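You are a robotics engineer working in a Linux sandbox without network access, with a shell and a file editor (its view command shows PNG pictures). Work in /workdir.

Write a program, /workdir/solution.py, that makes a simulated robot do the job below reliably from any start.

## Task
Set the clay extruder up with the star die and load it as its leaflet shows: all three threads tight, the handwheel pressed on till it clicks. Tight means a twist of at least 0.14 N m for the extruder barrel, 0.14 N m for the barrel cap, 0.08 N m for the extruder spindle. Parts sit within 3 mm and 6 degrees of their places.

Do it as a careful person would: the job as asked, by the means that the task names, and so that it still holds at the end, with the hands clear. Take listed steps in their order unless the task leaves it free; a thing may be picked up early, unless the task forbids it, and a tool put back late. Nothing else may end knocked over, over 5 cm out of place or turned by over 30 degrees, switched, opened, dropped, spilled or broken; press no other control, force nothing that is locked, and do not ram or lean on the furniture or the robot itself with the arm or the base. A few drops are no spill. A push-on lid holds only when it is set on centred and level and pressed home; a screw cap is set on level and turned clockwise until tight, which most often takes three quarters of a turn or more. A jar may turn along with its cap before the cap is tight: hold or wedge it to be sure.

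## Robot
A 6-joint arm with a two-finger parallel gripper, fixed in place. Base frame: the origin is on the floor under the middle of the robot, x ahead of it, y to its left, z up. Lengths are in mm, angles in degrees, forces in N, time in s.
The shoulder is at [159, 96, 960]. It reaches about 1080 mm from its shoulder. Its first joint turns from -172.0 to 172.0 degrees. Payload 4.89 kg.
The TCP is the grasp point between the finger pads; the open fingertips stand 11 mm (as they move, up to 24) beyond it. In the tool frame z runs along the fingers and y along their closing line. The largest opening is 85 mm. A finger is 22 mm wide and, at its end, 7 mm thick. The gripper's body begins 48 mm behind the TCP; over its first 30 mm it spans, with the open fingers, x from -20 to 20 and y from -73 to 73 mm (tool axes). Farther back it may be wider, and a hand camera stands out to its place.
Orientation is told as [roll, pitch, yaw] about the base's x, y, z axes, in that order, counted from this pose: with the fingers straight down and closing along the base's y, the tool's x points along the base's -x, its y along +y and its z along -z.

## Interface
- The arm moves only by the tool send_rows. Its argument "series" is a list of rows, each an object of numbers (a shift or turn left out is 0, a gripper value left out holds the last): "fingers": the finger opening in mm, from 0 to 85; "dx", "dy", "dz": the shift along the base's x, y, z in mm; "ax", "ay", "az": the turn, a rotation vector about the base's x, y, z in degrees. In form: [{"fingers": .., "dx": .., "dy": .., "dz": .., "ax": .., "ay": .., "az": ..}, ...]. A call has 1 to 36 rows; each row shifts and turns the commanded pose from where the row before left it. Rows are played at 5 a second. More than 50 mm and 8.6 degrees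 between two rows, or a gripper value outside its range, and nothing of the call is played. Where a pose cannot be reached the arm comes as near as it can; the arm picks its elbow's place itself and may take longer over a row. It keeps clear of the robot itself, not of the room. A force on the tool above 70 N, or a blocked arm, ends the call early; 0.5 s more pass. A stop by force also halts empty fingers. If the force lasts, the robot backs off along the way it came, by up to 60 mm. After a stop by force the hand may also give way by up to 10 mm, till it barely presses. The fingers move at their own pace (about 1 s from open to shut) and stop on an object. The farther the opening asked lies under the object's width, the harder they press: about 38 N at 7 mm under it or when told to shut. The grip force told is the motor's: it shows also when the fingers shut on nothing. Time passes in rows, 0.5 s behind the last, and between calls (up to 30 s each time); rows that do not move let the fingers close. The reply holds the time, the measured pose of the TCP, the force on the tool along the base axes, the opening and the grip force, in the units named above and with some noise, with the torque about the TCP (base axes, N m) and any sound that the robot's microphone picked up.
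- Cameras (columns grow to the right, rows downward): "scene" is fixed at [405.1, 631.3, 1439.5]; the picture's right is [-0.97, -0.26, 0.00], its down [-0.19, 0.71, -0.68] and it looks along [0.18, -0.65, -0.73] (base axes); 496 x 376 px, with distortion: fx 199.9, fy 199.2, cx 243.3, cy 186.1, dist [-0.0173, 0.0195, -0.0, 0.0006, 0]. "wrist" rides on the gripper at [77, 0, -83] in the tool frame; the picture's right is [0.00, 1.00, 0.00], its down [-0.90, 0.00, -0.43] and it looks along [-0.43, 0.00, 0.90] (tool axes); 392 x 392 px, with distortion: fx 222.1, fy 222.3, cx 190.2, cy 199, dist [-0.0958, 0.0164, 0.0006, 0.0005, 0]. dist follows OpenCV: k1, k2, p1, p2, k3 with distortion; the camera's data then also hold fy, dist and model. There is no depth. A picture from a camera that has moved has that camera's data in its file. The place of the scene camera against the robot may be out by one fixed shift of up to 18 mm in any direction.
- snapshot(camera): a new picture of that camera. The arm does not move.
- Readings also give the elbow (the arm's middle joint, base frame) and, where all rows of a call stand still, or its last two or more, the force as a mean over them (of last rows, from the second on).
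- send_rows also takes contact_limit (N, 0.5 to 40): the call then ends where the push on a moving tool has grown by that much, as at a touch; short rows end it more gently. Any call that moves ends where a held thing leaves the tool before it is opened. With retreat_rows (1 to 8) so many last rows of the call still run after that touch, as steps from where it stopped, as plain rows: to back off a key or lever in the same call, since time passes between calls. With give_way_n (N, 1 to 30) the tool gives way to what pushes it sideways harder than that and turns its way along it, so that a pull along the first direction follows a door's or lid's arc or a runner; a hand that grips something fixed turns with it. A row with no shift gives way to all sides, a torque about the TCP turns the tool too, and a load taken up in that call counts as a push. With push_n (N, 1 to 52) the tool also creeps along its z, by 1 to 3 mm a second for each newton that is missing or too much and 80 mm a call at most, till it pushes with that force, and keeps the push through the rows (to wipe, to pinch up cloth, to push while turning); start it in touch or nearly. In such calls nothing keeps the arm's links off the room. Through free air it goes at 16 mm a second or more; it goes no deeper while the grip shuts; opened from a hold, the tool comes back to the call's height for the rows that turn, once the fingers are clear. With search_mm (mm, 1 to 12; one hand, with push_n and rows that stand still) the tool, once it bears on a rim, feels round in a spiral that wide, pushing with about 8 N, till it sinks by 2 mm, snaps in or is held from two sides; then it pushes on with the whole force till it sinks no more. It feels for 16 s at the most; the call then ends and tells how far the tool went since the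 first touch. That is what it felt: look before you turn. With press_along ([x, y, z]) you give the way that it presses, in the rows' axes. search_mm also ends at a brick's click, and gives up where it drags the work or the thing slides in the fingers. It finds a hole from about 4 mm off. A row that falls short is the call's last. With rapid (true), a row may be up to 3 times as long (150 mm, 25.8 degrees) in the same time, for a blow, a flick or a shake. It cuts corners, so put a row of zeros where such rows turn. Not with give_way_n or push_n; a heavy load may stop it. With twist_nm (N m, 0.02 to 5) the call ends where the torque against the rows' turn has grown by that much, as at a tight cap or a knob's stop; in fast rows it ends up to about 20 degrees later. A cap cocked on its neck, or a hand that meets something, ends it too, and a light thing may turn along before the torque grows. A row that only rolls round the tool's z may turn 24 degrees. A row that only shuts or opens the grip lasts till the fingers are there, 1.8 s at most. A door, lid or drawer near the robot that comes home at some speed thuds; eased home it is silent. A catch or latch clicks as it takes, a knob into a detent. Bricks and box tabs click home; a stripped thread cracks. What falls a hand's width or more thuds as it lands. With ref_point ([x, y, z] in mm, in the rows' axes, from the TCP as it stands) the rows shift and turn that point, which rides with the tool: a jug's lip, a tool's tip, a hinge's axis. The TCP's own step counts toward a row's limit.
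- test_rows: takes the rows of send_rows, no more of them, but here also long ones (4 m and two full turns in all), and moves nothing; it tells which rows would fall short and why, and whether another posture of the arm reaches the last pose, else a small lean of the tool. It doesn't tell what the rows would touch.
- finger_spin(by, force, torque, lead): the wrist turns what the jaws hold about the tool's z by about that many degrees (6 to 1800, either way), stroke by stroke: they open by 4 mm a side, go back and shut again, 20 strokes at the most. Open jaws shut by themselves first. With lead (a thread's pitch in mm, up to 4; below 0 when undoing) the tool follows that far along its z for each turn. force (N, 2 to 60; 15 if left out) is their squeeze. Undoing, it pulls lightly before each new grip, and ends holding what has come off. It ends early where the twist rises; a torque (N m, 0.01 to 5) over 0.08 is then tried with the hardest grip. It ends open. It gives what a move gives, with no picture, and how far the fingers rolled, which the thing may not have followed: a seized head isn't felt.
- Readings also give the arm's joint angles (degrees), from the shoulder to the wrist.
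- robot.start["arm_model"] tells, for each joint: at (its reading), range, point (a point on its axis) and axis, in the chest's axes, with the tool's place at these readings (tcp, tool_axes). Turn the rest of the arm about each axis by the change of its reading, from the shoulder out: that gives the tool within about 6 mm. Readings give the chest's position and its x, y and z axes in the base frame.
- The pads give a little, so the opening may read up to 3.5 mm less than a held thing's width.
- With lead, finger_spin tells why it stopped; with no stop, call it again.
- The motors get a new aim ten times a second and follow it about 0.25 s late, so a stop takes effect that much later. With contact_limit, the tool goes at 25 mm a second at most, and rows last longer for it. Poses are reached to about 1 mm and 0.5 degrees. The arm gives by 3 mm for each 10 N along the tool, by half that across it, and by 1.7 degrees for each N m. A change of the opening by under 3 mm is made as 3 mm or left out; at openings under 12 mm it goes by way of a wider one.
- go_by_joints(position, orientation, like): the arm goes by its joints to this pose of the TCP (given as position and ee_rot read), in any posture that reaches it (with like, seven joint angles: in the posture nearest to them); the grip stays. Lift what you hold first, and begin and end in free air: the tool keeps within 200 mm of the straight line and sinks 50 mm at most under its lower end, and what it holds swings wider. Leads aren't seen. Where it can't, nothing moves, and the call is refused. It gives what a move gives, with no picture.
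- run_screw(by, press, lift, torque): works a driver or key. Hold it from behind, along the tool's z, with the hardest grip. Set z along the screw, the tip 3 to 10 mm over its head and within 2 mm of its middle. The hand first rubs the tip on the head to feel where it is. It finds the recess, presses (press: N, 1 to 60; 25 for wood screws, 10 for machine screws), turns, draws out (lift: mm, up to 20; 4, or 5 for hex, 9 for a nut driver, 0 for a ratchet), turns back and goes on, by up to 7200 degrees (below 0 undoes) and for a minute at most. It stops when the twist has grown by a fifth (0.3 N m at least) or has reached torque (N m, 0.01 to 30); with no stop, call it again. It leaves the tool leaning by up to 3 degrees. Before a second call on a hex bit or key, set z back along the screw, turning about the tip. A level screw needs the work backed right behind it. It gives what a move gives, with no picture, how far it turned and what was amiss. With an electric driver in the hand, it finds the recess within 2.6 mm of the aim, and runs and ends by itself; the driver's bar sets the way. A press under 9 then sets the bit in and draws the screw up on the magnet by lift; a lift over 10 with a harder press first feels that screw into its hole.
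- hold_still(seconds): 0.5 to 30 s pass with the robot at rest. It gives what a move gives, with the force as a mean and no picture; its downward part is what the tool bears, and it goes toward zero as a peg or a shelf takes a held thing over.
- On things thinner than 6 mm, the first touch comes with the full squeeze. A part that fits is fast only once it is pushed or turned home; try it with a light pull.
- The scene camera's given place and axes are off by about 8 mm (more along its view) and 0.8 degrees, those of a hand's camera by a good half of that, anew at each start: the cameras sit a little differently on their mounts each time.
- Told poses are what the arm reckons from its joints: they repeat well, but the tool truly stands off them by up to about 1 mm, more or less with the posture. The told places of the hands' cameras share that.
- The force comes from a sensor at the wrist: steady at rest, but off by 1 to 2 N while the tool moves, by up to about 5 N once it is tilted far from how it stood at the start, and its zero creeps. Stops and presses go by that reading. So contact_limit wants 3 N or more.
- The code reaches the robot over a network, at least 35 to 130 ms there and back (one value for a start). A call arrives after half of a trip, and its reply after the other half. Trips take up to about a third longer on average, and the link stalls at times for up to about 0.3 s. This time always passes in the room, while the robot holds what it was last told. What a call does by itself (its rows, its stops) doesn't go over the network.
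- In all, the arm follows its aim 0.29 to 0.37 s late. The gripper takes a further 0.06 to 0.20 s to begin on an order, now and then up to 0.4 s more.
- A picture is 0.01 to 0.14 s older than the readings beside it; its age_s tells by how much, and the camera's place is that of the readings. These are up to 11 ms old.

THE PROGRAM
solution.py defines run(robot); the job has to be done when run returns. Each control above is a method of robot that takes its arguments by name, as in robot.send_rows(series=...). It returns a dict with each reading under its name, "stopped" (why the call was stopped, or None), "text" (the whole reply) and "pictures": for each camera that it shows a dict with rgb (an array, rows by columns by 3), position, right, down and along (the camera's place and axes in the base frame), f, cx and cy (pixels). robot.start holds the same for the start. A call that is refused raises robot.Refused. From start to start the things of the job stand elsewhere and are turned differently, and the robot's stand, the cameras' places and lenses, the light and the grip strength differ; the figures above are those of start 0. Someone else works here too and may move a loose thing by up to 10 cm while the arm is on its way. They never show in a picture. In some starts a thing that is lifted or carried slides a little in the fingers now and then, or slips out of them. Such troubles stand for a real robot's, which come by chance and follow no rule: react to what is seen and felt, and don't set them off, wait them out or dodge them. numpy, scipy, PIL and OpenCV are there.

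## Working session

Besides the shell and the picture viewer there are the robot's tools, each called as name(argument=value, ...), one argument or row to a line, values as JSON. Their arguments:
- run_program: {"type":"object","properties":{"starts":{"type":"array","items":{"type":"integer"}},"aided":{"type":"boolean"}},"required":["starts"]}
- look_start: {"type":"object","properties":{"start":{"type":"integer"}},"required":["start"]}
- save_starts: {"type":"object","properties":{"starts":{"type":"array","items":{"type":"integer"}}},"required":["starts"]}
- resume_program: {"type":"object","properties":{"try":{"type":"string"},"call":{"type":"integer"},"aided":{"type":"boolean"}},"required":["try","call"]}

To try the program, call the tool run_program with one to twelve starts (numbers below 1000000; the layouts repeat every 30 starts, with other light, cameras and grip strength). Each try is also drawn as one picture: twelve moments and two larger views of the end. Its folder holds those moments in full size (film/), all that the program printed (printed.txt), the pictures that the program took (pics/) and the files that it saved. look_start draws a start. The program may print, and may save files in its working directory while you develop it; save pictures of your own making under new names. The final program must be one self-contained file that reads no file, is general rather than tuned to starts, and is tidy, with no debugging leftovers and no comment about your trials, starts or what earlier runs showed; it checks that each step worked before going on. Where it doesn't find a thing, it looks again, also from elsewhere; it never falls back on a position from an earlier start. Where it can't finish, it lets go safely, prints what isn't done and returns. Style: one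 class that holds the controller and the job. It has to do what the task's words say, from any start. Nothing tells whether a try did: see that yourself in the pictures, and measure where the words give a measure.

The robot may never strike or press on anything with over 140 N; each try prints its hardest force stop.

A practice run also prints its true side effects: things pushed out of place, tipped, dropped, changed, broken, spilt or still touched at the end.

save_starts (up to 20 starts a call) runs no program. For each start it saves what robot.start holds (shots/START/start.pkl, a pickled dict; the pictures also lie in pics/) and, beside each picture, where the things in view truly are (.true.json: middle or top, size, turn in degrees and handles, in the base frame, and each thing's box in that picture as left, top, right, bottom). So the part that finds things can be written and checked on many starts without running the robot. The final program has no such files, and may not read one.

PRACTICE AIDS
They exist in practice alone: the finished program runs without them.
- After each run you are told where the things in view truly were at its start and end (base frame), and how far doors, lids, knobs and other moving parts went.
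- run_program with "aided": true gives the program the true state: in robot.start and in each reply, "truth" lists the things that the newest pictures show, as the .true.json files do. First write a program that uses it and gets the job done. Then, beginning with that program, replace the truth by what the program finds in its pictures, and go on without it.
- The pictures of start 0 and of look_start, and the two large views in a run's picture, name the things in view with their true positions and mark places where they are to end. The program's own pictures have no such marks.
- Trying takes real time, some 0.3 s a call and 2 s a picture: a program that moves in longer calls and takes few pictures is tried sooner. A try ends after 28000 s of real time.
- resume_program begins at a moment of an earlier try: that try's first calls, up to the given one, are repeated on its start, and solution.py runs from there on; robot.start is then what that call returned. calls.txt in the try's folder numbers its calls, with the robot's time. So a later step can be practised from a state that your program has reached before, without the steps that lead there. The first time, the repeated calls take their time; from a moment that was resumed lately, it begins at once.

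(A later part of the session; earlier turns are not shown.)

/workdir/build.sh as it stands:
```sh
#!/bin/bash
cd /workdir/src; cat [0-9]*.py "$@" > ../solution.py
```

```bash
cd /workdir; cat src/dev_base.py src/dev_log.py src/dev_flip.py; cat tmp/st.py tmp/sub.py tmp/r1.py
```

```text
import pickle, time, os
np.set_printoptions(suppress=True,linewidth=200,precision=2)
NAMES={'star die':'die','nylon seal':'seal','pink clay log':'pink log','yellow clay log':'yellow log','teal clay log':'teal log','white piston':'piston','extruder barrel':'barrel','barrel cap':'cap','extruder spindle':'spindle','red handwheel':'handwheel','ribbon die':'ribbon die','hair die':'hair die'}
def true_pose(t):
    R=turn([0,0,t['yaw']+180*(t['name']=='extruder spindle' and t['tilt']>45)])@turn([0,t['tilt'],0])
    return make_pose(np.array(t['centre'])+[0,0,0]-R[:,2]*t['size'][2]/2,R)
def angle(a,b): return np.degrees(np.arccos(np.clip(a@b,-1,1)))
def centre_of(name,P): return apply(P,UP*SHAPES[name][-1][2]/2)

import traceback
RESUME=None
class Tap:
    def __init__(s,robot,job,n=0): s.__dict__.update(robot=robot,job=job,n=n,Refused=robot.Refused,start=robot.start)
    def __getattr__(s,m):
        def f(**k):
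            s.n+=1;j=s.job
            r=getattr(s.robot,m)(**k)
            if m!='snapshot' and 'position' in r:
                p=np.array(r['position']) if j.bench is None else apply(invert(j.bench),r['position'])
                o={a:b for a,b in k.items() if a!='series'}
                if 'series' in k: o['n']=len(k['series']); o.update({a:round(b,1) for a,b in k['series'][0].items() if a=='fingers'})
                extra=' '.join(l for l in r['text'].split('\n') if re.match('heard|stopped|fingers rolled|strokes|went|search|note',l))
                j.log(f"   #{s.n} t{r['time_s']:.0f} {m if m!='send_rows' else ''}{o} p{p.round(1)} F{r['force']} Tz{r['torque'][2]} w{r['width']} {extra}",0)
            if m=='snapshot': j.snap=r
            for t in r.get('truth') or []:
                if t['name'] in NAMES: j.truth[NAMES[t['name']]]=t
            return r
        return f
class Dev(ExtruderJob):
    def __init__(s,robot):
        s.bench=None;s.truth={};s.tag='';s.nv=0;s.f=open('log.txt','w');s.t0=time.time()
        if RESUME:
            super().__init__(robot) if 'wrist' in robot.start.get('pictures',{}) else s.__dict__.update(block=np.array(BLOCK,float),scores=dict.fromkeys(SHAPES,SURE),upset=set(),placed=None,retries=0,chance=np.random.default_rng(0))
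            s.scores=dict.fromkeys(SHAPES,SURE)
            s.__dict__.update(pickle.load(open(RESUME,'rb')));s.robot=Tap(robot,s,s.n0);s.state=robot.start
        else: super().__init__(Tap(robot,s))
    def log(s,t,show=1):
        s.f.write(t+'\n');s.f.flush()
        if show>1: print(t)
    def keep(s):
        s.n0=s.robot.n;pickle.dump({k:v for k,v in s.__dict__.items() if k not in('robot','f','state','snap','last')},open(f'state_{s.n0}.pkl','wb'))
    def err(s,name,P):
        t=s.truth.get(name)
        if t is None or name not in [NAMES.get(x['name']) for x in s.snap.get('truth') or []]: return ''
        return f"err{(centre_of(name,P)-t['centre']).round(1)} ang{angle(P[:3,2],true_pose(t)[:3,2]):.0f} dtilt{angle(P[:3,2],UP)-t['tilt']:.0f}"
    def look(s,camera='wrist'):
        v=s.last=super().look(camera);s.nv+=1
        pickle.dump(dict(pic=s.snap['pictures'][camera],camera=camera,tool=s.tool,width=s.state['width'],truth=s.snap.get('truth') or [],tag=s.tag,call=s.robot.n,
            **{k:getattr(s,k) for k in('bench','mount','held','leaflet','table_colour','stack_top','fitted','loose','upset','scores','block','hole','last_seen')}),open(f'v{s.nv:03d}.pkl','wb'))
        s.log(f'  view {s.nv} #{s.robot.n} {s.tag}');return v
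    def notice(s,view):
        super().notice(view);bad=[]
        for t in s.snap.get('truth') or []:
            k=NAMES.get(t['name'])
            if k and k not in s.fitted and 1 and not(s.held and s.held[0]==k):
                if k not in s.loose: bad.append('no '+k)
                elif np.linalg.norm(centre_of(k,s.loose[k])-t['centre'])>6: bad.append(k+' '+s.err(k,s.loose[k]))
        if bad: s.log('  notice: '+'; '.join(bad))
    def calibrate(s,ov):
        s.tag='calib';m=s.mount;super().calibrate(ov);d=invert(m)@s.mount;s.tag='survey'
        e=''
        for t in s.snap.get('truth') or []:
            if t['name']=='spindle block': e=f"block {apply(invert(s.bench),t['centre']).round(1)}"
        s.log(f' calib {d[:3,3]} {turn_of(d[:3,:3])} {e}')
    def survey(s,ov):
        super().survey(ov)
        s.tag='leaflet'
        try: s.look_at(apply(s.leaflet,[0,65,125]),290,side=unit(s.leaflet[:3,:3]@[0,-1,.9]))
        except RuntimeError: pass
        l=invert(s.bench)@s.leaflet;s.log(f' survey touch {s.touch_error:.2f} leaflet {l[1,3]:.0f} {turn_of(l[:3,:3])[2]:.0f} missing {SHAPES.keys()-s.loose.keys()}')
    def locate(s,name):
        s.tag='locate '+name;P=super().locate(name);s.log(f' located {name} at {apply(invert(s.bench),centre_of(name,P)).round()} {s.err(name,P)} tilt {np.degrees(np.arccos(P[2,2])):.0f} score {s.scores[name]:.2f}');s.tag='pick '+name;return P
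    def grip(s,name,pose,grip):
        super().grip(name,pose,grip);s.log(f' grip {name} {grip} lean {lean_of(s.held[1]):.0f} in {s.held[1][:3,3]} w {s.width}')
    def peek(s,tag):
        s.tag=tag+' '+s.held[0];s.look();s.log(f' {s.tag} {s.err(s.held[0],s.tool@s.held[1])}')
    def lift(s,*a,**k):
        super().lift(*a,**k);s.peek('lifted')
    def hover(s,*a,**k):
        g=super().hover(*a,**k)
        if g is not None: s.peek('hover')
        return g
    def seat(s,name):
        try: super().seat(name)
        finally:
            if s.held: s.log(f' set in {name} foot {s.foot_height():.1f}')
    def nudge(s,name,pose):
        s.log(f' nudge {name}',2);super().nudge(name,pose)
    def in_barrel(s,name):
        s.tag='in_barrel '+name;r=super().in_barrel(name)
        s.log(f" in_barrel {name} {sample(s.last['maps'][MARKS[name][0][0]], project(s.last, s.on_axis(FILLING[name]) + ring(4, 0))).mean():.2f}");return r
    def feel(s,h):
        e=super().feel(h);s.log(f' feel {h} {e:.2f}');return e
    def wrench(s,*a):
        e=super().wrench(*a);s.log(f' wrench {e}');return e
    def attempt(s,step):
        def tried():
            a=(list(STEPS)+[''])[len(s.fitted)]
            s.keep();s.log(f'== {step.__name__} {a} #{s.robot.n} t{s.state["time_s"]:.0f} real {time.time()-s.t0:.0f}')
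            try: step()
            except (RuntimeError,s.robot.Refused) as e:
                s.log(f'!! #{s.robot.n} {a} {e}');raise
        return super().attempt(tried)
    def run(s):
        if not RESUME: return super().run()
        while len(s.fitted)<len(STEPS) and s.attempt(s.fit_next): pass
        s.attempt(s.withdraw);print('fitted',s.fitted)
def run(robot):
    j=Dev(robot)
    try: j.run()
    except Exception: j.log(traceback.format_exc(),2)
    print(f'real {time.time()-j.t0:.0f}s calls {j.robot.n}')


class Flip(Dev):
    def grasps(s,name,pose):
        pl=super().grasps(name,pose)
        if s.want is None: return pl
        shifted_pose=pose@make_pose(rotation=turn([0,0,0]))
        g=GRIPS[name];GRIPS[name]=[(-50,0,0)]*0+g
        out=[]
        width,height,floor=g[0]
        heading=np.degrees(np.arctan2(*pose[1::-1,2 if lies(pose) else 0]))
        for tilt in (45,-45):
            for yaw in heading+np.arange(0,360,180 if lies(pose) else 60):
                P=grasp_pose(apply(pose,UP*height),hand_rotation(yaw,tilt),width,TABLE_Z+2.5,10)
                lean=lean_of(invert(P)@pose)
                if lies(pose) and abs(lean)<90: continue
                room=np.min([s.clearance(shifted(P,UP*b),width+20,None,name) for b in (0,15,45)],0)
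                c=s.effort(P[None],room)[0]
                if np.isfinite(c): out.append((c,P,UP,width+20,g[0]))
        return out
    def flip(s,name,tilt):
        s.want=tilt;s.pick(name);s.want=None
        if s.held:
            ok=s.onto_table(np.copysign(tilt,lean_of(s.held[1])),45);s.log(f' FLIP {name} {tilt} {ok}',2)
            if not ok: s.put_down()
    def truth_tilt(s,name): return s.truth[name]['tilt']
    def locate(s,name):
        P=super().locate(name);s.log(f" {name}: seen tilt {np.degrees(np.arccos(P[2,2])):.0f} true {s.truth[name]['tilt']:.0f} score {s.scores[name]:.2f} {s.err(name,P)}",2);return P
    def run(s):
        s.want=None;s.attempt(s.prepare)
        for name in PLAN[int(abs(s.robot.start['position'][0])*10)%1] if 0 else PLAN[WHO(s)]:
            try:
                s.keep()
                s.flip(name,90 if name!='handwheel' else 112)
                if name=='die': s.flip(name,140)
                s.fetch(name);s.put_down()
            except RuntimeError as e:
                s.log(f'!! {name} {e}',2);s.recover()
PLAN=[['die','cap'],['cap','piston'],['handwheel','cap']]
def WHO(s):
    p=np.array(s.robot.start['position'])
    return int(np.argmin([np.linalg.norm(p-q) for q in STARTS]))
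def run(robot):
    j=Flip(robot)
    try: j.run()
    except Exception: j.log(traceback.format_exc(),2)
    print(f'real {time.time()-j.t0:.0f}s calls {j.robot.n}')
STARTS=[[532.9, -293.4, 1072.6], [571.6, 302.3, 1074.9], [478.2, 235.2, 1001.6]]
import sys,glob,re,collections,numpy as np
np.set_printoptions(suppress=True,linewidth=200,precision=1)
F=collections.defaultdict(list)
for f in sorted(sum((glob.glob(f'/workdir/runs/{p}*/log.txt') for p in sys.argv[1:]),[])):
    r=f.split('/')[-2];L=open(f).read().split('\n');view=0;step=''
    for i,l in enumerate(L):
        if l.startswith('  view'): view=l.split()[1]
        if l.startswith('== '): step=l[3:].split('#')[0].replace('fit_next','').strip(" (',)")
        m=re.match(r' (lifted|hover|located) (.*?) (at .*)?err\[(.*)\] ang(\d+)',l)
        if m:
            e=np.array(m[4].split(),float);lying=m[2] in('barrel','spindle')
            if np.abs(e).max()>1.6 or int(m[5])>2 and not lying: print(r,view,l)
        m=re.match(r' feel (\S+) (\S+)',l)
        if m: F['feel '+m[1]].append(float(m[2]))
        m=re.match(r' set in (.*) foot (\S+)',l)
        if m: F['foot '+m[1]].append(float(m[2]))
        m=re.match(r' in_barrel (.*) (\S+)',l)
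        if m: F['in '+m[1]].append(float(m[2]))
        m=re.match(r' grip (.*) \((.*?),.* w (\S+)',l)
        if m: F['w '+m[1]+m[2]].append(float(m[3]))
        if 'search_mm' in l: print(r,step,'search',l.split('stopped')[-1][:150])
        if l.startswith('!!') and 'nowhere' not in l: print(r,view,l)
        if l.startswith(' wrench'): F['wrench '+step].append(l.split()[1]=='True')
for k,v in F.items(): print(k,len(v),np.array([np.min(v),np.mean(v),np.max(v)],float),end=' | ')
import os
os.chdir('/workdir')
def sub(p,a,b):
    s=open(p).read();assert s.count(a)==1,(p,s.count(a),a);open(p,'w').write(s.replace(a,b))
def between(p,a,b,new):
    s=open(p).read();i=s.index(a);k=s.index(b,i) if b else len(s);open(p,'w').write(s[:i]+new+s[k:])
H,V,Mo,L,Ha,J=['src/'+x for x in '00_head.py 01_vision.py 10_motion.py 20_looking.py 30_handling.py 40_job.py'.split()]
from off import *
from e3 import outline
def replay(run,i):
    d=pickle.load(open(glob.glob(f'/workdir/runs/{run}*/v{int(i):03d}.pkl')[0],'rb'));j=job()
    for k in ('bench','mount','held','leaflet','table_colour','stack_top','fitted','loose','hole','upset','scores','block','last_seen'):
        if k in d: setattr(j,k,d[k])
    if 'scores' not in d: j.scores=dict.fromkeys(S.SHAPES,S.SURE);j.upset={k for k,t in d['tilts'].items() if len(t)>1}
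    v=view(j,d);return j,v,d
def big(v,sc=2): return cv2.resize((255*(v['rgb'][...,::-1]/255)**.7).astype(np.uint8),None,fx=sc,fy=sc,interpolation=cv2.INTER_CUBIC)
if __name__=='__main__':
    import time
    ims=[];sc=float(sys.argv[1])
    for a in sys.argv[3:]:
        j,v,d=replay(*a.split(':'));T=j.open_tops(v);t=T[0];im=big(v,sc);t0=time.time();j.notice(v);F={k:P for k,P in j.loose.items() if S.shown(v,k,P)>.3}
        im[cv2.resize(t['hidden'].astype(np.uint8),im.shape[1::-1])>0]//=2
        for k,P in F.items():
            outline(im,v,k,P,(0,0,255),sc);p=S.project(v,P[:3,3])*sc;cv2.putText(im,f'{k} {S.match(T[S.level_of(k,P)],k,P,3)[0]:.2f}',(int(p[0])+10,int(p[1])-10),0,.45,(255,255,0),1)
        cv2.putText(im,a+' '+d['tag']+f' {time.time()-t0:.1f}s',(5,15),0,.5,(0,255,255),1);ims.append(im)
    mont(ims,int(sys.argv[2]),'a.png')
```

```bash
cd /workdir; ./build.sh dev_base.py dev_log.py; python -c "import solution"; python -m pyflakes solution.py 2>/dev/null | head; df -h /workdir | tail -1; du -sh runs
```

```text
/dev/vda        252G  2.9G   79G   4% /
1.5G	runs
```

run_program(
  starts=[60,61,62,63,64,66,67,70,71,76],
  aided=true,
)

```text
start 60: the program ran to its end; ended at 1104 s after 376 calls; force stops 0; side effects: none; picture: runs/028_start60/film.png
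truly, at the start (base frame, mm): star die middle [530.0, 135.0, 746.0], turned 60.0 degrees; nylon seal middle [760.0, 329.0, 744.0], turned 124.0 degrees; pink clay log middle [687.0, 229.0, 748.0], turned 117.0 degrees; yellow clay log middle [626.0, 260.0, 748.0], turned -90.0 degrees; teal clay log middle [731.0, 200.0, 748.0], turned -142.0 degrees; white piston middle [962.0, 121.0, 747.0], turned -86.0 degrees; extruder barrel middle [818.0, 142.0, 760.0], turned -94.0 degrees; barrel cap middle [558.0, 241.0, 750.0], turned 177.0 degrees; extruder spindle middle [618.0, 60.0, 753.0], turned 103.0 degrees; red handwheel middle [909.0, 75.0, 750.0], turned 156.0 degrees; green lid middle [405.0, 234.0, 746.0], turned -45.0 degrees
truly, at the end (base frame, mm): extruder barrel middle [698.0, 133.0, 835.0], turned -155.0 degrees; barrel cap middle [698.0, 133.0, 880.0], turned -164.0 degrees; extruder spindle middle [698.0, 133.0, 906.0], turned -139.0 degrees; red handwheel middle [698.0, 133.0, 939.0], turned 101.0 degrees; spindle block middle [811.0, 34.0, 758.0], turned -45.0 degrees; ribbon die middle [747.0, 274.0, 746.0], turned -45.0 degrees; hair die middle [662.0, 359.0, 746.0], turned -45.0 degrees; extruder leaflet middle [955.0, 344.0, 873.0], turned -46.0 degrees; green lid middle [405.0, 234.0, 746.0], turned -45.0 degrees
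Trouble: the fingers did not close on the die.
The extruder is set up and loaded.
real 1293s calls 376

start 61: the program ran to its end; ended at 1221 s after 422 calls; force stops 0; side effects: none; picture: runs/028_start61/film.png
truly, at the start (base frame, mm): star die middle [801.0, 27.0, 746.0], turned -31.0 degrees; nylon seal middle [833.0, -71.0, 744.0], turned 34.0 degrees; pink clay log middle [851.0, 145.0, 748.0], turned -28.0 degrees; yellow clay log middle [675.0, 0.0, 748.0], turned -106.0 degrees; teal clay log middle [714.0, 21.0, 748.0], turned 127.0 degrees; white piston middle [693.0, 106.0, 747.0], turned -47.0 degrees; extruder barrel middle [1070.0, -59.0, 760.0], turned -69.0 degrees; barrel cap middle [857.0, -177.0, 750.0], turned -94.0 degrees; extruder spindle middle [1041.0, 49.0, 753.0], turned 42.0 degrees; red handwheel middle [968.0, 87.0, 750.0], turned -71.0 degrees; clay tub strip middle [496.0, 320.0, 755.0], turned -45.0 degrees; red lid middle [495.0, 215.0, 746.0], turned -45.0 degrees; purple lid middle [443.0, 267.0, 746.0], turned -45.0 degrees; green lid middle [547.0, 163.0, 746.0], turned -45.0 degrees; blue lid middle [392.0, 318.0, 746.0], turned -45.0 degrees; wooden tray middle [687.0, 376.0, 752.0], turned -45.0 degrees
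truly, at the end (base frame, mm): pink clay log middle [839.0, 61.0, 819.0], turned -26.0 degrees; yellow clay log middle [840.0, 62.0, 835.0], turned -83.0 degrees; extruder barrel middle [839.0, 62.0, 835.0], turned -143.0 degrees; barrel cap middle [839.0, 62.0, 880.0], turned -44.0 degrees; extruder spindle middle [839.0, 62.0, 906.0], turned -140.0 degrees; red handwheel middle [839.0, 62.0, 939.0], turned -94.0 degrees; spindle block middle [952.0, -38.0, 758.0], turned -45.0 degrees; ribbon die middle [889.0, 203.0, 746.0], turned -45.0 degrees; hair die middle [804.0, 288.0, 746.0], turned -45.0 degrees; extruder leaflet middle [1116.0, 256.0, 873.0], turned -47.0 degrees; green lid middle [547.0, 163.0, 746.0], turned -45.0 degrees
The extruder is set up and loaded.
real 1360s calls 422

start 62: the program ran to its end; ended at 1188 s after 399 calls; force stops 0; side effects: none; picture: runs/028_start62/film.png
truly, at the start (base frame, mm): star die middle [955.0, -88.0, 746.0], turned 139.0 degrees; nylon seal middle [659.0, -213.0, 744.0], turned -12.0 degrees; pink clay log middle [617.0, -4.0, 748.0], turned 159.0 degrees; yellow clay log middle [644.0, -66.0, 748.0], turned -100.0 degrees; teal clay log middle [544.0, 1.0, 748.0], turned -31.0 degrees; white piston middle [727.0, 151.0, 747.0], turned -127.0 degrees; extruder barrel middle [878.0, 57.0, 760.0], turned -27.0 degrees; barrel cap middle [579.0, 66.0, 750.0], turned 31.0 degrees; extruder spindle middle [710.0, -147.0, 753.0], turned 76.0 degrees; red handwheel middle [827.0, -27.0, 750.0], turned -76.0 degrees; green lid middle [441.0, 57.0, 746.0], turned -45.0 degrees; red lid middle [389.0, 109.0, 746.0], turned -45.0 degrees; clay tub strip middle [390.0, 214.0, 755.0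], turned -45.0 degrees; purple lid middle [337.0, 161.0, 746.0], turned -45.0 degrees; hair die middle [698.0, 182.0, 746.0], turned -45.0 degrees; wooden tray middle [581.0, 270.0, 752.0], turned -45.0 degrees
truly, at the end (base frame, mm): nylon seal middle [734.0, -44.0, 807.0], turned -31.0 degrees; extruder barrel middle [733.0, -44.0, 835.0], turned -99.0 degrees; barrel cap middle [733.0, -44.0, 880.0], turned 56.0 degrees; extruder spindle middle [733.0, -44.0, 906.0], turned -145.0 degrees; red handwheel middle [733.0, -44.0, 939.0], turned -109.0 degrees; spindle block middle [846.0, -143.0, 758.0], turned -45.0 degrees; ribbon die middle [783.0, 97.0, 746.0], turned -45.0 degrees; hair die middle [698.0, 182.0, 746.0], turned -45.0 degrees; extruder leaflet middle [1001.0, 167.0, 873.0], turned -45.0 degrees; green lid middle [441.0, 57.0, 746.0], turned -45.0 degrees
Trouble: the pink log slipped out of the fingers.
The extruder is set up and loaded.
real 1294s calls 399

start 63: the program ran to its end; ended at 1221 s after 424 calls; force stops 0; side effects: none; picture: runs/028_start63/film.png
truly, at the start (base frame, mm): star die middle [948.0, -23.0, 746.0], turned 149.0 degrees; pink clay log middle [699.0, -114.0, 748.0], turned 27.0 degrees; teal clay log middle [636.0, 138.0, 748.0], turned 56.0 degrees; extruder barrel middle [700.0, 91.0, 760.0], turned 72.0 degrees; barrel cap middle [811.0, -227.0, 750.0], turned -53.0 degrees; extruder spindle middle [603.0, 35.0, 753.0], turned 39.0 degrees; red handwheel middle [1019.0, -49.0, 750.0], turned -21.0 degrees; tea towel middle [410.0, 483.0, 756.0], its own corners [[386.0, 514.0, 741.0], [387.0, 379.0, 757.0], [455.0, 394.0, 741.0], [398.0, 590.0, 742.0]], 29% lying open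; clay tub strip middle [426.0, 249.0, 755.0], turned -45.0 degrees; blue lid middle [321.0, 247.0, 746.0], turned -45.0 degrees; purple lid middle [373.0, 196.0, 746.0], turned -45.0 degrees; wooden tray middle [617.0, 305.0, 752.0], turned -45.0 degrees; red lid middle [424.0, 144.0, 746.0], turned -45.0 degrees; green lid middle [476.0, 93.0, 746.0], turned -45.0 degrees
truly, at the end (base frame, mm): nylon seal middle [769.0, -9.0, 807.0], turned -83.0 degrees; extruder barrel middle [769.0, -9.0, 835.0], turned -149.0 degrees; barrel cap middle [769.0, -9.0, 880.0], turned 8.0 degrees; extruder spindle middle [769.0, -9.0, 906.0], turned 129.0 degrees; red handwheel middle [769.0, -9.0, 939.0], turned -94.0 degrees; spindle block middle [882.0, -108.0, 758.0], turned -45.0 degrees; ribbon die middle [818.0, 132.0, 746.0], turned -45.0 degrees; hair die middle [733.0, 217.0, 746.0], turned -45.0 degrees; extruder leaflet middle [1016.0, 228.0, 873.0], turned -45.0 degrees; green lid middle [476.0, 93.0, 746.0], turned -45.0 degrees
The extruder is set up and loaded.
real 1327s calls 424

start 64: the program ran to its end; ended at 1439 s after 503 calls; force stops 0; side effects: none; picture: runs/028_start64/film.png
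truly, at the start (base frame, mm): star die middle [388.0, -444.0, 746.0], turned 89.0 degrees; nylon seal middle [724.0, -296.0, 744.0], turned 117.0 degrees; teal clay log middle [607.0, -306.0, 748.0], turned -116.0 degrees; extruder barrel middle [707.0, -415.0, 760.0], turned -175.0 degrees; barrel cap middle [413.0, -237.0, 750.0], turned -124.0 degrees; extruder spindle middle [685.0, -520.0, 753.0], turned 62.0 degrees; red handwheel middle [611.0, -399.0, 750.0], turned 89.0 degrees; clay tub strip middle [477.0, 25.0, 755.0], turned -90.0 degrees; tea towel middle [631.0, 202.0, 756.0], its own corners [[636.0, 240.0, 741.0], [542.0, 145.0, 757.0], [600.0, 107.0, 741.0], [698.0, 286.0, 742.0]], 29% lying open; purple lid middle [402.0, 25.0, 746.0], turned -90.0 degrees; blue lid middle [402.0, 98.0, 746.0], turned -90.0 degrees; wooden tray middle [652.0, -70.0, 752.0], turned -90.0 degrees; red lid middle [402.0, -48.0, 746.0], turned -90.0 degrees; green lid middle [402.0, -121.0, 746.0], turned -90.0 degrees; hair die middle [672.0, -215.0, 746.0], turned -90.0 degrees
truly, at the end (base frame, mm): extruder barrel middle [537.0, -400.0, 835.0], turned 150.0 degrees; barrel cap middle [537.0, -400.0, 880.0], turned -89.0 degrees; extruder spindle middle [537.0, -400.0, 906.0], turned 135.0 degrees; red handwheel middle [537.0, -400.0, 939.0], turned 161.0 degrees; spindle block middle [547.0, -550.0, 758.0], turned -90.0 degrees; ribbon die middle [672.0, -335.0, 746.0], turned -90.0 degrees; hair die middle [672.0, -215.0, 746.0], turned -90.0 degrees; extruder leaflet middle [876.0, -440.0, 873.0], turned -90.0 degrees; green lid middle [402.0, -121.0, 746.0], turned -90.0 degrees
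Trouble: the piston slipped out of the fingers.
The extruder is set up and loaded.
real 1797s calls 503

start 66: the program ran to its end; ended at 1211 s after 426 calls; force stops 0; side effects: none; picture: runs/028_start66/film.png
truly, at the start (base frame, mm): star die middle [591.0, 261.0, 746.0], turned 90.0 degrees; nylon seal middle [742.0, 271.0, 744.0], turned 39.0 degrees; pink clay log middle [620.0, -51.0, 748.0], turned -29.0 degrees; yellow clay log middle [731.0, -112.0, 748.0], turned -155.0 degrees; teal clay log middle [670.0, -64.0, 748.0], turned -56.0 degrees; white piston middle [556.0, -5.0, 747.0], turned 136.0 degrees; extruder barrel middle [737.0, 162.0, 760.0], turned -16.0 degrees; barrel cap middle [534.0, 61.0, 750.0], turned 135.0 degrees; extruder spindle middle [509.0, 194.0, 753.0], turned 92.0 degrees; red handwheel middle [627.0, 37.0, 750.0], turned -50.0 degrees; spindle block middle [740.0, 33.0, 758.0], turned -45.0 degrees; ribbon die middle [677.0, 274.0, 746.0], turned -45.0 degrees
truly, at the end (base frame, mm): pink clay log middle [627.0, 132.0, 819.0], turned 5.0 degrees; yellow clay log middle [627.0, 133.0, 835.0], turned -118.0 degrees; teal clay log middle [628.0, 132.0, 851.0], turned -2.0 degrees; extruder barrel middle [627.0, 132.0, 835.0], turned 137.0 degrees; barrel cap middle [627.0, 132.0, 880.0], turned 175.0 degrees; extruder spindle middle [627.0, 132.0, 906.0], turned -91.0 degrees; red handwheel middle [627.0, 132.0, 939.0], turned -139.0 degrees; spindle block middle [740.0, 34.0, 758.0], turned -45.0 degrees; ribbon die middle [677.0, 274.0, 746.0], turned -45.0 degrees; hair die middle [592.0, 359.0, 746.0], turned -45.0 degrees; extruder leaflet middle [908.0, 330.0, 873.0], turned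 -46.0 degrees; green lid middle [334.0, 234.0, 746.0], turned -45.0 degrees
Trouble: the fingers did not close on the seal.
The extruder is set up and loaded.
real 1333s calls 426

start 67: the program ran to its end; ended at 3149 s after 1370 calls; force stops 0; side effects: none; picture: runs/028_start67/film.png
truly, at the start (base frame, mm): star die middle [870.0, 102.0, 746.0], turned -135.0 degrees; nylon seal middle [627.0, 164.0, 744.0], turned 1.0 degrees; pink clay log middle [674.0, 35.0, 748.0], turned -51.0 degrees; yellow clay log middle [782.0, -151.0, 748.0], turned 87.0 degrees; teal clay log middle [542.0, 116.0, 748.0], turned -104.0 degrees; white piston middle [622.0, 9.0, 747.0], turned -108.0 degrees; extruder barrel middle [971.0, 88.0, 760.0], turned -105.0 degrees; barrel cap middle [777.0, 123.0, 750.0], turned 7.0 degrees; extruder spindle middle [887.0, -73.0, 753.0], turned 101.0 degrees; red handwheel middle [727.0, -37.0, 750.0], turned -54.0 degrees
truly, at the end (base frame, mm): 
Trouble: the cap slipped out of the fingers.
Trouble: the cap could not be taken from above.
Trouble: the cap could not be taken from above.
Trouble: the cap has been moved.
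Trouble: the cap could not be taken from above.
 nudge cap
 nudge cap
 nudge cap
 nudge cap
 nudge cap
 nudge cap
Trouble: the cap could not be taken from above.
Trouble: the cap could not be taken from above.
Trouble: the cap could not be taken from above.
Not done: fitting the cap, the spindle, the handwheel.
real 3153s calls 1370

start 70: the program ran to its end; ended at 1144 s after 412 calls; force stops 0; side effects: none; picture: runs/028_start70/film.png
truly, at the start (base frame, mm): star die middle [773.0, 228.0, 746.0], turned -62.0 degrees; nylon seal middle [590.0, 150.0, 744.0], turned 47.0 degrees; pink clay log middle [595.0, 46.0, 748.0], turned 129.0 degrees; yellow clay log middle [769.0, 345.0, 748.0], turned 131.0 degrees; teal clay log middle [709.0, 303.0, 748.0], turned 29.0 degrees; white piston middle [534.0, 106.0, 747.0], turned 110.0 degrees; extruder barrel middle [616.0, 247.0, 760.0], turned -175.0 degrees; barrel cap middle [489.0, 221.0, 750.0], turned 32.0 degrees; extruder spindle middle [879.0, 100.0, 753.0], turned 48.0 degrees; red handwheel middle [965.0, 78.0, 750.0], turned 101.0 degrees
truly, at the end (base frame, mm): pink clay log middle [698.0, 132.0, 819.0], turned 174.0 degrees; yellow clay log middle [699.0, 132.0, 835.0], turned 160.0 degrees; extruder barrel middle [698.0, 132.0, 835.0], turned 24.0 degrees; barrel cap middle [698.0, 132.0, 880.0], turned 52.0 degrees; extruder spindle middle [698.0, 132.0, 906.0], turned -124.0 degrees; red handwheel middle [698.0, 132.0, 939.0], turned 86.0 degrees; spindle block middle [811.0, 33.0, 758.0], turned -45.0 degrees; ribbon die middle [747.0, 274.0, 746.0], turned -45.0 degrees; hair die middle [663.0, 359.0, 746.0], turned -45.0 degrees; extruder leaflet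 middle [933.0, 376.0, 873.0], turned -45.0 degrees; green lid middle [405.0, 234.0, 746.0], turned -45.0 degrees
Trouble: the spindle slipped out of the fingers.
The extruder is set up and loaded.
real 1287s calls 412

start 71: the program ran to its end; ended at 1301 s after 453 calls; force stops 0; side effects: none; picture: runs/028_start71/film.png
truly, at the start (base frame, mm): star die middle [398.0, 453.0, 746.0], turned 75.0 degrees; nylon seal middle [528.0, 440.0, 744.0], turned 106.0 degrees; pink clay log middle [426.0, 534.0, 748.0], turned 68.0 degrees; yellow clay log middle [473.0, 656.0, 748.0], turned 41.0 degrees; teal clay log middle [301.0, 513.0, 748.0], turned -17.0 degrees; white piston middle [266.0, 721.0, 747.0], turned -1.0 degrees; extruder barrel middle [335.0, 644.0, 760.0], turned -20.0 degrees; barrel cap middle [633.0, 735.0, 750.0], turned 161.0 degrees; extruder spindle middle [229.0, 549.0, 753.0], turned 103.0 degrees; red handwheel middle [503.0, 509.0, 750.0], turned -28.0 degrees; clay tub strip middle [-25.0, 527.0, 755.0], turned 0.0 degrees; blue lid middle [-98.0, 452.0, 746.0], turned 0.0 degrees; purple lid middle [-25.0, 452.0, 746.0], turned 0.0 degrees; red lid middle [48.0, 452.0, 746.0], turned 0.0 degrees; tea towel middle [-202.0, 681.0, 756.0], its own corners [[-240.0, 686.0, 741.0], [-145.0, 592.0, 757.0], [-107.0, 650.0, 741.0], [-286.0, 748.0, 742.0]], 29% lying open; wooden tray middle [70.0, 702.0, 752.0], turned 0.0 degrees
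truly, at the end (base frame, mm): nylon seal middle [400.0, 587.0, 807.0], turned 112.0 degrees; extruder barrel middle [400.0, 587.0, 835.0], turned -96.0 degrees; barrel cap middle [400.0, 587.0, 880.0], turned -154.0 degrees; red handwheel middle [400.0, 587.0, 939.0], turned -33.0 degrees; spindle block middle [550.0, 597.0, 758.0], turned 0.0 degrees; ribbon die middle [335.0, 722.0, 746.0], turned 0.0 degrees; hair die middle [215.0, 722.0, 746.0], turned 0.0 degrees; extruder leaflet middle [449.0, 918.0, 873.0], turned -1.0 degrees; green lid middle [121.0, 452.0, 746.0], turned 0.0 degrees
Trouble: the die slipped out of the fingers.
The extruder is set up and loaded.
real 1428s calls 453

start 76: the program ran to its end; ended at 2012 s after 793 calls; force stops 0; side effects: none; picture: runs/028_start76/film.png
truly, at the start (base frame, mm): star die middle [608.0, 126.0, 746.0], turned -131.0 degrees; nylon seal middle [857.0, -36.0, 744.0], turned 166.0 degrees; pink clay log middle [643.0, 190.0, 748.0], turned 173.0 degrees; yellow clay log middle [697.0, 220.0, 748.0], turned -77.0 degrees; teal clay log middle [707.0, 77.0, 748.0], turned 169.0 degrees; white piston middle [512.0, 90.0, 747.0], turned -5.0 degrees; extruder barrel middle [654.0, -25.0, 760.0], turned 92.0 degrees; barrel cap middle [785.0, 58.0, 750.0], turned 7.0 degrees; extruder spindle middle [913.0, 5.0, 753.0], turned -132.0 degrees; red handwheel middle [644.0, -128.0, 750.0], turned -38.0 degrees; spindle block middle [776.0, -73.0, 758.0], turned -45.0 degrees; green lid middle [370.0, 128.0, 746.0], turned -45.0 degrees; ribbon die middle [712.0, 168.0, 746.0], turned -45.0 degrees; hair die middle [627.0, 252.0, 746.0], turned -45.0 degrees; red lid middle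 [318.0, 180.0, 746.0], turned -45.0 degrees
truly, at the end (base frame, mm): nylon seal middle [663.0, 26.0, 807.0], turned 144.0 degrees; extruder barrel middle [663.0, 26.0, 835.0], turned -125.0 degrees; barrel cap middle [663.0, 26.0, 880.0], turned 37.0 degrees; extruder spindle middle [663.0, 26.0, 906.0], turned 155.0 degrees; red handwheel middle [663.0, 26.0, 939.0], turned -34.0 degrees; spindle block middle [776.0, -73.0, 758.0], turned -45.0 degrees; ribbon die middle [712.0, 168.0, 746.0], turned -45.0 degrees; hair die middle [627.0, 252.0, 746.0], turned -45.0 degrees; extruder leaflet middle [930.0, 237.0, 873.0], turned -45.0 degrees; green lid middle [370.0, 128.0, 746.0], turned -45.0 degrees
Trouble: the spindle could not be taken from above.
Trouble: the spindle could not be taken from above.
The extruder is set up and loaded.
real 2200s calls 793
```

```bash
cd /workdir; python tmp/st.py 028 | cut -c1-2500
```

```text
028_start60 15 !! #41 die the fingers did not close on the die
028_start60 35  located barrel at [ 100. -100.   45.] err[ 0.7 -1.7  0. ] ang0 dtilt0 tilt 0 score 0.55
028_start62 35 !! #143 pink log the pink log slipped out of the fingers
028_start63 16  lifted die err[ 0.4 -1.7  0.5] ang0 dtilt0
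028_start63 57  lifted piston err[-0.3 -1.7 -0.2] ang0 dtilt0
028_start64 57 !! #236 piston the piston slipped out of the fingers
028_start66 19 !! #64 seal the fingers did not close on the seal
028_start67 22  located barrel at [176. 163.  21.] err[ 2.  -1.2  0.9] ang4 dtilt-0 tilt 96 score 0.55
028_start67 66 !! #259 cap the cap slipped out of the fingers
028_start67 105 !! #385 cap the cap could not be taken from above
028_start67 141 !! #511 cap the cap could not be taken from above
028_start67 206 !! #682 cap the cap has been moved
028_start67 261  lifted cap err[-2.   1.3  0.5] ang1 dtilt1
028_start67 272 !! #864 cap the cap could not be taken from above
028_start67 326 !! #1007 cap the cap could not be taken from above
028_start67 392 !! #1184 cap the cap could not be taken from above
028_start67 458 !! #1368 cap the cap could not be taken from above
028_start70 63 !! #291 spindle the spindle slipped out of the fingers
028_start71 16 !! #42 die the die slipped out of the fingers
028_start76 22  located barrel at [ 31. -44.  21.] err[-0.9 -1.8  0.9] ang28 dtilt-0 tilt 96 score 0.40
028_start76 24  lifted barrel err[-0.9 -0.5  8.6] ang16 dtilt-12
028_start76 25  hover barrel err[ 1.6 -8.8  1.3] ang36 dtilt-12
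028_start76 31  lifted barrel err[ 0.8 -2.1  0.2] ang74 dtilt-1
028_start76 32  hover barrel err[-0.5  0.1 -1.9] ang1 dtilt-1
028_start76 108 !! #428 spindle the spindle could not be taken from above
028_start76 156 !! #579 spindle the spindle could not be taken from above
feel 56.0 10 [-0.6 -0.2  0.1] | w die28 12 [27.5 27.9 28.2] | foot die 10 [51.9 52.7 53.2] | feel 65.7 11 [-9.9 -0.9  0.4] | w seal28 10 [27.5 27.9 28.2] | foot seal 10 [60.2 62.3 63. ] | feel 72 10 [-0.3 -0.1  0.1] | w barrel31 20 [30.4 31.  31.6] | foot barrel 10 [54.1 54.5 54.8] | wrench barrel 10 [1. 1. 1.] | feel 140 51 [-0.2  0.1  0.5] | w pink log21.2 12 [21.1 21.2 21.3] | foot pink log 10 [131.1 132.  132.8] | in pink log 11 [0.  0.9 1. ] | w yellow log21.2 13 [20.6 21.1 21.3] | foot yellow log 10 [131.4 132.4 133.3] | in yellow log 10 [1. 1. 1.] | w teal log21.2 10 [20.9 21.2 21.3] | foot teal log 10 [131.8 132.2 132.7] | in teal log 10 [0.9 1.  1. ] | w piston22 12 [21.4 21.8 22.1] | foot piston 10 [133.2 134.1 135.3] | in piston 10 [1.1 1.2 1.2] | w cap41 46 [40.4 41.3 42.1] | foot cap 9 [134.4 134.6 134.9] | wrench cap 9 [1. 1. 1.] | feel 150 9 [-0.3 -0.   0.2] | w spindle26 20 [25.2 25.8 26.1] | foot spindle 9 [141.6 141.7 141.9] | wrench spindle 27 [0.  0.3 1. ] | feel 188 9 [0.  0.2 0.7] | w handwheel48 12 [47.5 47.8 48.3] | foot handwheel 9 [189.  189.4 190.2] | feel 209 18 [0.  0.7 1.4] | w spindle7.6 18 [7.  7.1 7.7] | w barrel46 2 [45.6 45.9 46.1] | 
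```

```bash
cd /workdir; grep -v '^   #' runs/028_start67/log.txt | awk '/== fit_next cap/{f=1} f' | grep -v '  view' | cut -c1-200 | head -90
```

```text
== fit_next cap #224 t566 real 614
  notice: no cap
  notice: no cap
  notice: no cap
  notice: no cap
  notice: no cap
 located cap at [13. 50. 10.] err[ 0.8 -0.5  0. ] ang0 dtilt0 tilt 0 score 0.47
 grip cap (41, 10, 4) lean -45 in [-13.83  -0.    24.55] w 41.6
 lifted cap err[ 0.5 -0.1 -0.6] ang0 dtilt0
!! #259 cap the cap slipped out of the fingers
== fit_next cap #260 t636 real 681
 located cap at [-123.   10.   10.]  tilt 180 score 0.60
 grip cap (41, 6, 4) lean 125 in [-1.5  -0.    6.06] w 41.6
 lifted cap err[ 0.4 -0.2  0.1] ang0 dtilt-0
 located cap at [-123.    9.   10.]  tilt 180 score 0.60
 grip cap (41, 6, 4) lean 125 in [-1.22  0.    6.76] w 41.6
 lifted cap err[0.4 0.1 0.1] ang0 dtilt-0
  notice: no cap
 located cap at [-157.  -76.   10.] err[ 0.9 -0.2 -0. ] ang0 dtilt0 tilt 180 score 0.60
 grip cap (41, 6, 4) lean 125 in [-1.04 -0.    6.89] w 41.6
 lifted cap err[ 0.4  0.  -0.3] ang0 dtilt-0
 located cap at [-157.  -76.   10.] err[ 0.6 -0.5 -0. ] ang0 dtilt0 tilt 180 score 0.60
 grip cap (41, 6, 4) lean 125 in [-1.37  0.    7.09] w 41.6
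 lifted cap err[ 0.9 -0.9 -0.4] ang0 dtilt-0
 located cap at [-157.  -77.   10.]  tilt 180 score 0.60
 grip cap (41, 6, 4) lean 125 in [-1.51 -0.    5.89] w 41.6
 lifted cap err[-0.3 -0.1  0.6] ang0 dtilt-0
 located cap at [-157.  -77.   10.] err[ 0.4 -0.1  0. ] ang0 dtilt0 tilt 180 score 0.60
 grip cap (41, 6, 4) lean 125 in [-1.2  0.   6.5] w 40.8
 lifted cap err[ 0.4 -0.4 -0.4] ang0 dtilt-0
!! #385 cap the cap could not be taken from above
== fit_next cap #386 t924 real 931
 located cap at [-156.  -77.   10.] err[ 0.9 -1.1  0. ] ang0 dtilt0 tilt 180 score 0.60
 grip cap (41, 6, 4) lean 125 in [-1.66  0.    7.09] w 41.6
 lifted cap err[ 0.  -0.1  0.2] ang0 dtilt-0
 located cap at [-156.  -77.   10.]  tilt 180 score 0.60
 grip cap (41, 6, 4) lean 125 in [-0.84 -0.    6.47] w 41.6
 lifted cap err[ 0.  -0.4 -0.1] ang0 dtilt-0
 located cap at [-135.  -47.   10.]  tilt 180 score 0.60
 grip cap (41, 6, 4) lean 125 in [-0.92 -0.    6.89] w 41.2
 lifted cap err[ 0.4 -0.   0.3] ang0 dtilt-0
 located cap at [-138.  -11.   10.] err[ 0.5 -0.8  0. ] ang0 dtilt0 tilt 180 score 0.60
 grip cap (41, 6, 4) lean 125 in [-1.67  0.    6.56] w 41.6
 lifted cap err[-0.4 -0.9  0.4] ang0 dtilt-0
 located cap at [-137.  -10.   10.] err[ 0.5 -0.1 -0. ] ang0 dtilt0 tilt 180 score 0.60
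 grip cap (41, 6, 4) lean 125 in [-0.94  0.    6.82] w 41.2
 lifted cap err[ 0.1 -0.5  0.1] ang0 dtilt-0
 located cap at [-137.  -10.   10.] err[ 1.  -0.3 -0. ] ang0 dtilt0 tilt 180 score 0.60
 grip cap (41, 6, 4) lean 125 in [-1.29  0.    6.67] w 40.8
 lifted cap err[-0.  -0.3  0. ] ang0 dtilt-0
!! #511 cap the cap could not be taken from above
== fit_next cap #512 t1227 real 1238
  notice: cap err[8.3 0.  0. ] ang0 dtilt0
 located cap at [-136.  -10.   10.] err[ 0.8 -0.5  0. ] ang0 dtilt0 tilt 180 score 0.60
 grip cap (41, 6, 4) lean 125 in [-2.19  0.    6.6 ] w 41.2
 lifted cap err[ 0.7 -0.3 -0. ] ang0 dtilt-0
  notice: cap err[ 8.4 -2.5  0. ] ang0 dtilt0
 located cap at [-151.   24.   10.] err[ 0.9 -0.2 -0. ] ang0 dtilt0 tilt 180 score 0.60
 grip cap (41, 6, 4) lean 125 in [-1.81  0.    6.68] w 40.8
 lifted cap err[-0.1 -0.4 -0.2] ang0 dtilt-0
 located cap at [-151.   24.   10.] err[ 1.2 -0.7 -0. ] ang0 dtilt0 tilt 180 score 0.60
 grip cap (41, 6, 4) lean 125 in [-0.85 -0.    6.98] w 41.6
 lifted cap err[ 0.3 -0.8  0.7] ang0 dtilt-0
 located cap at [-160.   59.   10.] err[ 0.1 -1.1  0. ] ang0 dtilt0 tilt 180 score 0.60
 grip cap (41, 6, 4) lean 125 in [-1.43  0.    6.65] w 40.8
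 lifted cap err[ 0.8 -0.8 -0.1] ang0 dtilt-0
 located cap at [-130.   79.   10.] err[ 1.1 -0.9  0. ] ang0 dtilt0 tilt 180 score 0.60
 grip cap (41, 6, 4) lean 125 in [-0.51 -0.    6.25] w 41.2
 lifted cap err[ 0.2 -0.8 -0.1] ang0 dtilt-0
 located cap at [-97.  95.  10.]  tilt 180 score 0.60
!! #682 cap the cap has been moved
== fit_next cap #683 t1583 real 1610
 located cap at [-97.  96.  10.]  tilt 180 score 0.60
 grip cap (41, 6, 4) lean 125 in [-1.11 -0.    7.31] w 41.6
 lifted cap err[ 0.8 -1.   0.5] ang0 dtilt-0
 located cap at [-98.  96.  10.]  tilt 180 score 0.60
 grip cap (41, 6, 4) lean 125 in [-2.05 -0.    6.99] w 41.6
 lifted cap err[ 0.5 -1.3  0.1] ang0 dtilt-0
 located cap at [-99.  96.  10.]  tilt 180 score 0.60
 grip cap (41, 6, 4) lean -135 in [ 2.11 -0.    7.49] w 41.6
 lifted cap err[ 0.1 -1.  -0.5] ang0 dtilt-0
 located cap at [-116.   70.   10.] err[ 0.4 -1.   0. ] ang0 dtilt0 tilt 180 score 0.60
 grip cap (41, 6, 4) lean 125 in [-1.24 -0.    5.55] w 41.6
 lifted cap err[ 0.5 -0.2 -0.2] ang0 dtilt-0
 located cap at [-142.   97.   10.]  tilt 180 score 0.60
 grip cap (41, 6, 4) lean 125 in [-0.95  0.    6.11] w 40.8
 lifted cap err[-2.   1.3  0.5] ang1 dtilt1
 located cap at [-139.   96.   10.]  tilt 180 score 0.60
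 grip cap (41, 6, 4) lean 125 in [-2.58 -0.    7.14] w 41.6
 lifted cap err[ 0.6 -0.4  0. ] ang0 dtilt-0
```

```bash
cd /workdir; awk '/== fit_next cap #224/{f=1} f' runs/028_start67/log.txt | cut -c1-210 | head -110
```

```text
== fit_next cap #224 t566 real 614
   #225 t569 {'n': 8} p[ 67.5 107.4  32.3] F[2.3, 1.0, -0.4] Tz0.02 w12.3 
  view 53 #226 locate cap
  notice: no cap
   #227 t572 {'n': 9} p[ 48.5  90.8 184.9] F[0.5, 0.9, 0.7] Tz0.01 w12.3 
  view 54 #228 locate cap
   #229 t575 {'n': 9} p[ 67.8 106.5  32.4] F[1.0, 0.8, 1.0] Tz0.03 w12.3 
  view 55 #230 locate cap
  notice: no cap
   #231 t580 {'n': 19} p[-73.6 -69.1 185.5] F[2.1, 1.1, 0.4] Tz0.03 w12.3 
  view 56 #232 locate cap
  notice: no cap
   #233 t583 {'n': 12} p[170.8 -56.6 185.9] F[0.5, 1.2, 0.1] Tz0.02 w12.3 
  view 57 #234 locate cap
  notice: no cap
   #235 t588 {'n': 14} p[109.3 155.9 185.6] F[1.0, 2.1, -0.6] Tz-0.04 w12.3 
  view 58 #236 locate cap
   #237 t592 {'n': 19} p[ 68. 107.  33.] F[2.0, 0.6, 0.1] Tz0.01 w12.3 
  view 59 #238 locate cap
  notice: no cap
   #239 t596 {'n': 11} p[-85.8 168.9 186. ] F[1.1, 1.6, -0.1] Tz0.04 w12.3 
  view 60 #240 locate cap
   #241 t600 {'n': 11} p[ 67.1 107.3  33. ] F[1.0, 1.0, -0.5] Tz0.01 w12.3 
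  view 61 #242 locate cap
   #243 t602 {'n': 6} p[ 79.9 120.5  58.1] F[1.0, 1.0, 0.0] Tz0.02 w12.3 
  view 62 #244 locate cap
   #245 t608 {'n': 24} p[-80.1  72.2  57.6] F[0.0, 1.1, -1.1] Tz0.0 w12.3 
  view 63 #246 locate cap
   #247 t611 {'n': 10} p[-40.4  78.   99.9] F[0.6, 1.8, -0.5] Tz0.0 w12.3 
  view 64 #248 locate cap
 located cap at [13. 50. 10.] err[ 0.8 -0.5  0. ] ang0 dtilt0 tilt 0 score 0.47
   #249 t617 {'n': 17} p[ 2.9 88.1 58.4] F[0.3, 1.7, -0.2] Tz0.06 w12.3 
   #250 t618 {'n': 1, 'fingers': 61.0} p[ 2.9 88.1 58.4] F[0.5, 1.9, -0.5] Tz0.06 w61.6 
  view 65 #251 pick cap
   #252 t621 {'n': 5} p[ 7.6 72.4 42.2] F[0.9, 2.3, -0.4] Tz0.05 w61.6 
   #253 t622 {'n': 3} p[ 7.5 72.5 42.2] F[1.1, 2.2, 0.0] Tz0.02 w61.6 
   #254 t623 {'n': 3} p[ 6.3 71.9 42.2] F[1.3, 2.4, 0.2] Tz0.01 w61.6 
   #255 t626 {'contact_limit': 6, 'n': 11} p[ 9.6 56.7 27. ] F[0.7, 2.7, 0.0] Tz0.1 w61.6 
   #256 t628 {'n': 1, 'fingers': 31.0} p[ 9.7 56.8 27.1] F[0.8, 2.6, 0.2] Tz0.09 w41.6 
 grip cap (41, 10, 4) lean -45 in [-13.83  -0.    24.55] w 41.6
   #257 t630 {'contact_limit': 15, 'n': 10} p[ 1.9 86.8 58.5] F[0.6, 1.4, -1.0] Tz0.02 w41.6 
  view 66 #258 lifted cap
 lifted cap err[ 0.5 -0.1 -0.6] ang0 dtilt0
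   #259 t634 {'n': 16} p[-156.5   26.7   66.4] F[2.6, 1.2, 0.8] Tz0.04 w31.6 stopped in row 14: the held thing left the tool; the commanded pose is now the measured one
!! #259 cap the cap slipped out of the fingers
   #260 t636 {'n': 7} p[-156.7   26.4  116. ] F[2.1, 1.1, 0.4] Tz0.0 w31.6 
== fit_next cap #260 t636 real 681
   #261 t638 {'n': 8} p[-136.1   69.4  185.5] F[1.1, 0.8, 0.2] Tz-0.01 w31.6 
  view 67 #262 locate cap
   #263 t642 {'n': 10} p[-106.4   83.8   46.9] F[0.4, 1.0, 0.1] Tz0.01 w31.6 
  view 68 #264 locate cap
   #265 t649 {'n': 32} p[-145.1   -6.4  112.5] F[1.3, 0.3, 0.7] Tz0.03 w31.6 
  view 69 #266 locate cap
   #267 t657 {'n': 36} p[-97.9   5.1 142.3] F[-0.5, 1.9, -0.6] Tz0.0 w31.6 
   #268 t660 {'n': 9} p[-97.2   4.4 112.4] F[-1.7, 1.7, 0.0] Tz0.08 w31.6 
  view 70 #269 locate cap
   #270 t666 {'n': 25} p[-132.9   34.   112.5] F[-0.7, 0.9, -1.4] Tz-0.1 w31.6 
  view 71 #271 locate cap
 located cap at [-123.   10.   10.]  tilt 180 score 0.60
   #272 t673 {'n': 21} p[-124.    13.5   69.8] F[0.7, 1.9, -0.2] Tz0.07 w31.6 
   #273 t674 {'n': 1, 'fingers': 61.0} p[-124.    13.5   69.8] F[0.3, 2.4, -0.6] Tz0.13 w61.6 
  view 72 #274 pick cap
   #275 t676 {'n': 5} p[-124.2   13.4   47.1] F[1.1, 2.6, 0.3] Tz0.07 w61.6 
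   #276 t679 {'contact_limit': 6, 'n': 11} p[-124.1   13.5   25.7] F[0.7, 2.0, 0.1] Tz0.08 w61.6 
   #277 t681 {'n': 1, 'fingers': 31.0} p[-124.2   13.4   24.7] F[1.0, 2.4, 0.2] Tz0.06 w41.6 
 grip cap (41, 6, 4) lean 125 in [-1.5  -0.    6.06] w 41.6
   #278 t684 {'contact_limit': 15, 'n': 10} p[-124.3   13.4   69.8] F[0.5, 1.8, -0.9] Tz0.04 w41.6 
  view 73 #279 lifted cap
 lifted cap err[ 0.4 -0.2  0.1] ang0 dtilt-0
   #280 t688 {'contact_limit': 4, 'n': 26} p[-124.4   13.1   24.5] F[0.5, 2.6, 0.4] Tz0.12 w41.6 stopped in row 18: the force on the tool changed by as much as was asked; the commanded pose now lies on the row'
   #281 t689 {'n': 1, 'fingers': 55.6} p[-124.4   13.1   24.5] F[0.6, 2.4, 0.3] Tz0.11 w55.6 
   #282 t691 {'n': 6} p[-124.1   13.2   57.7] F[0.1, 1.9, -0.9] Tz0.09 w55.6 
   #283 t695 {'n': 15} p[-126.4   85.3   46.5] F[-0.1, 0.8, -0.1] Tz0.0 w55.6 
  view 74 #284 locate cap
   #285 t698 {'n': 10} p[-77.1  94.5  54.8] F[0.6, 0.8, -0.1] Tz0.01 w55.6 
  view 75 #286 locate cap
   #287 t703 {'n': 21} p[-114.5    9.9  115.6] F[-1.2, 1.8, -1.5] Tz0.04 w55.6 
  view 76 #288 locate cap
   #289 t709 {'n': 26} p[-127.8   17.3  116. ] F[-0.1, 0.3, -0.6] Tz-0.04 w55.6 
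  view 77 #290 locate cap
 located cap at [-123.    9.   10.]  tilt 180 score 0.60
   #291 t718 {'n': 28} p[-124.6   14.1   70. ] F[-0.2, 2.3, -0.1] Tz0.18 w55.6 
   #292 t719 {'n': 1, 'fingers': 61.0} p[-124.6   14.1   70.1] F[-0.3, 2.1, -0.4] Tz0.19 w61.6 
  view 78 #293 pick cap
   #294 t721 {'n': 5} p[-124.9   14.2   46.2] F[0.2, 1.9, 0.5] Tz0.12 w61.6 
   #295 t722 {'n': 3} p[-123.7   13.7   46.3] F[0.0, 2.2, -0.6] Tz0.16 w61.6 
   #296 t725 {'contact_limit': 6, 'n': 11} p[-124.    13.9   24.9] F[0.6, 1.5, 0.2] Tz0.07 w61.6 
   #297 t726 {'n': 1, 'fingers': 31.0} p[-124.1   13.9   24.9] F[0.7, 1.7, -0.3] Tz0.05 w41.6 
 grip cap (41, 6, 4) lean 125 in [-1.22  0.    6.76] w 41.6
   #298 t729 {'contact_limit': 15, 'n': 10} p[-123.9   13.7   70. ] F[0.0, 2.1, -1.9] Tz0.13 w41.6 
  view 79 #299 lifted cap
 lifted cap err[0.4 0.1 0.1] ang0 dtilt-0
   #300 t734 {'contact_limit': 4, 'n': 26} p[-124.2   13.3   25.1] F[0.2, 2.6, -0.1] Tz0.13 w41.6 stopped in row 18: the force on the tool changed by as much as was asked; the commanded pose now lies on the row
   #301 t735 {'n': 1, 'fingers': 55.6} p[-124.2   13.3   25.1] F[-0.1, 2.0, -0.2] Tz0.15 w55.6 
   #302 t737 {'n': 6} p[-124.2   13.2   58.3] F[0.7, 2.0, -0.8] Tz0.04 w55.6 
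   #303 t741 {'n': 16} p[-106.    82.8   46.6] F[0.2, 0.7, -0.1] Tz0.02 w55.6 
  view 80 #304 locate cap
  notice: no cap
   #305 t744 {'n': 12} p[-78.2  39.2 185.3] F[0.9, 0.8, -0.3] Tz0.02 w55.6 
  view 81 #306 locate cap
   #307 t748 {'n': 16} p[ -90.5 -110.9   46.6] F[0.8, 0.9, 0.3] Tz0.02 w55.6 
  view 82 #308 locate cap
   #309 t754 {'n': 21} p[-135.1   18.8   54.5] F[0.7, 0.9, 0.2] Tz0.0 w55.6 
  view 83 #310 locate cap
   #311 t759 {'n': 21} p[-130.1  -80.   112.4] F[-1.3, 1.3, -0.7] Tz0.05 w55.6 
  view 84 #312 locate cap
   #313 t765 {'n': 25} p[-166.3  -49.9  112.7] F[0.0, 0.0, -1.1] Tz-0.01 w55.6 
  view 85 #314 locate cap
 located cap at [-157.  -76.   10.] err[ 0.9 -0.2 -0. ] ang0 dtilt0 tilt 180 score 0.60
   #315 t772 {'n': 23} p[-155.2  -71.6   69.5] F[2.1, 1.4, 0.3] Tz0.07 w55.6 
```

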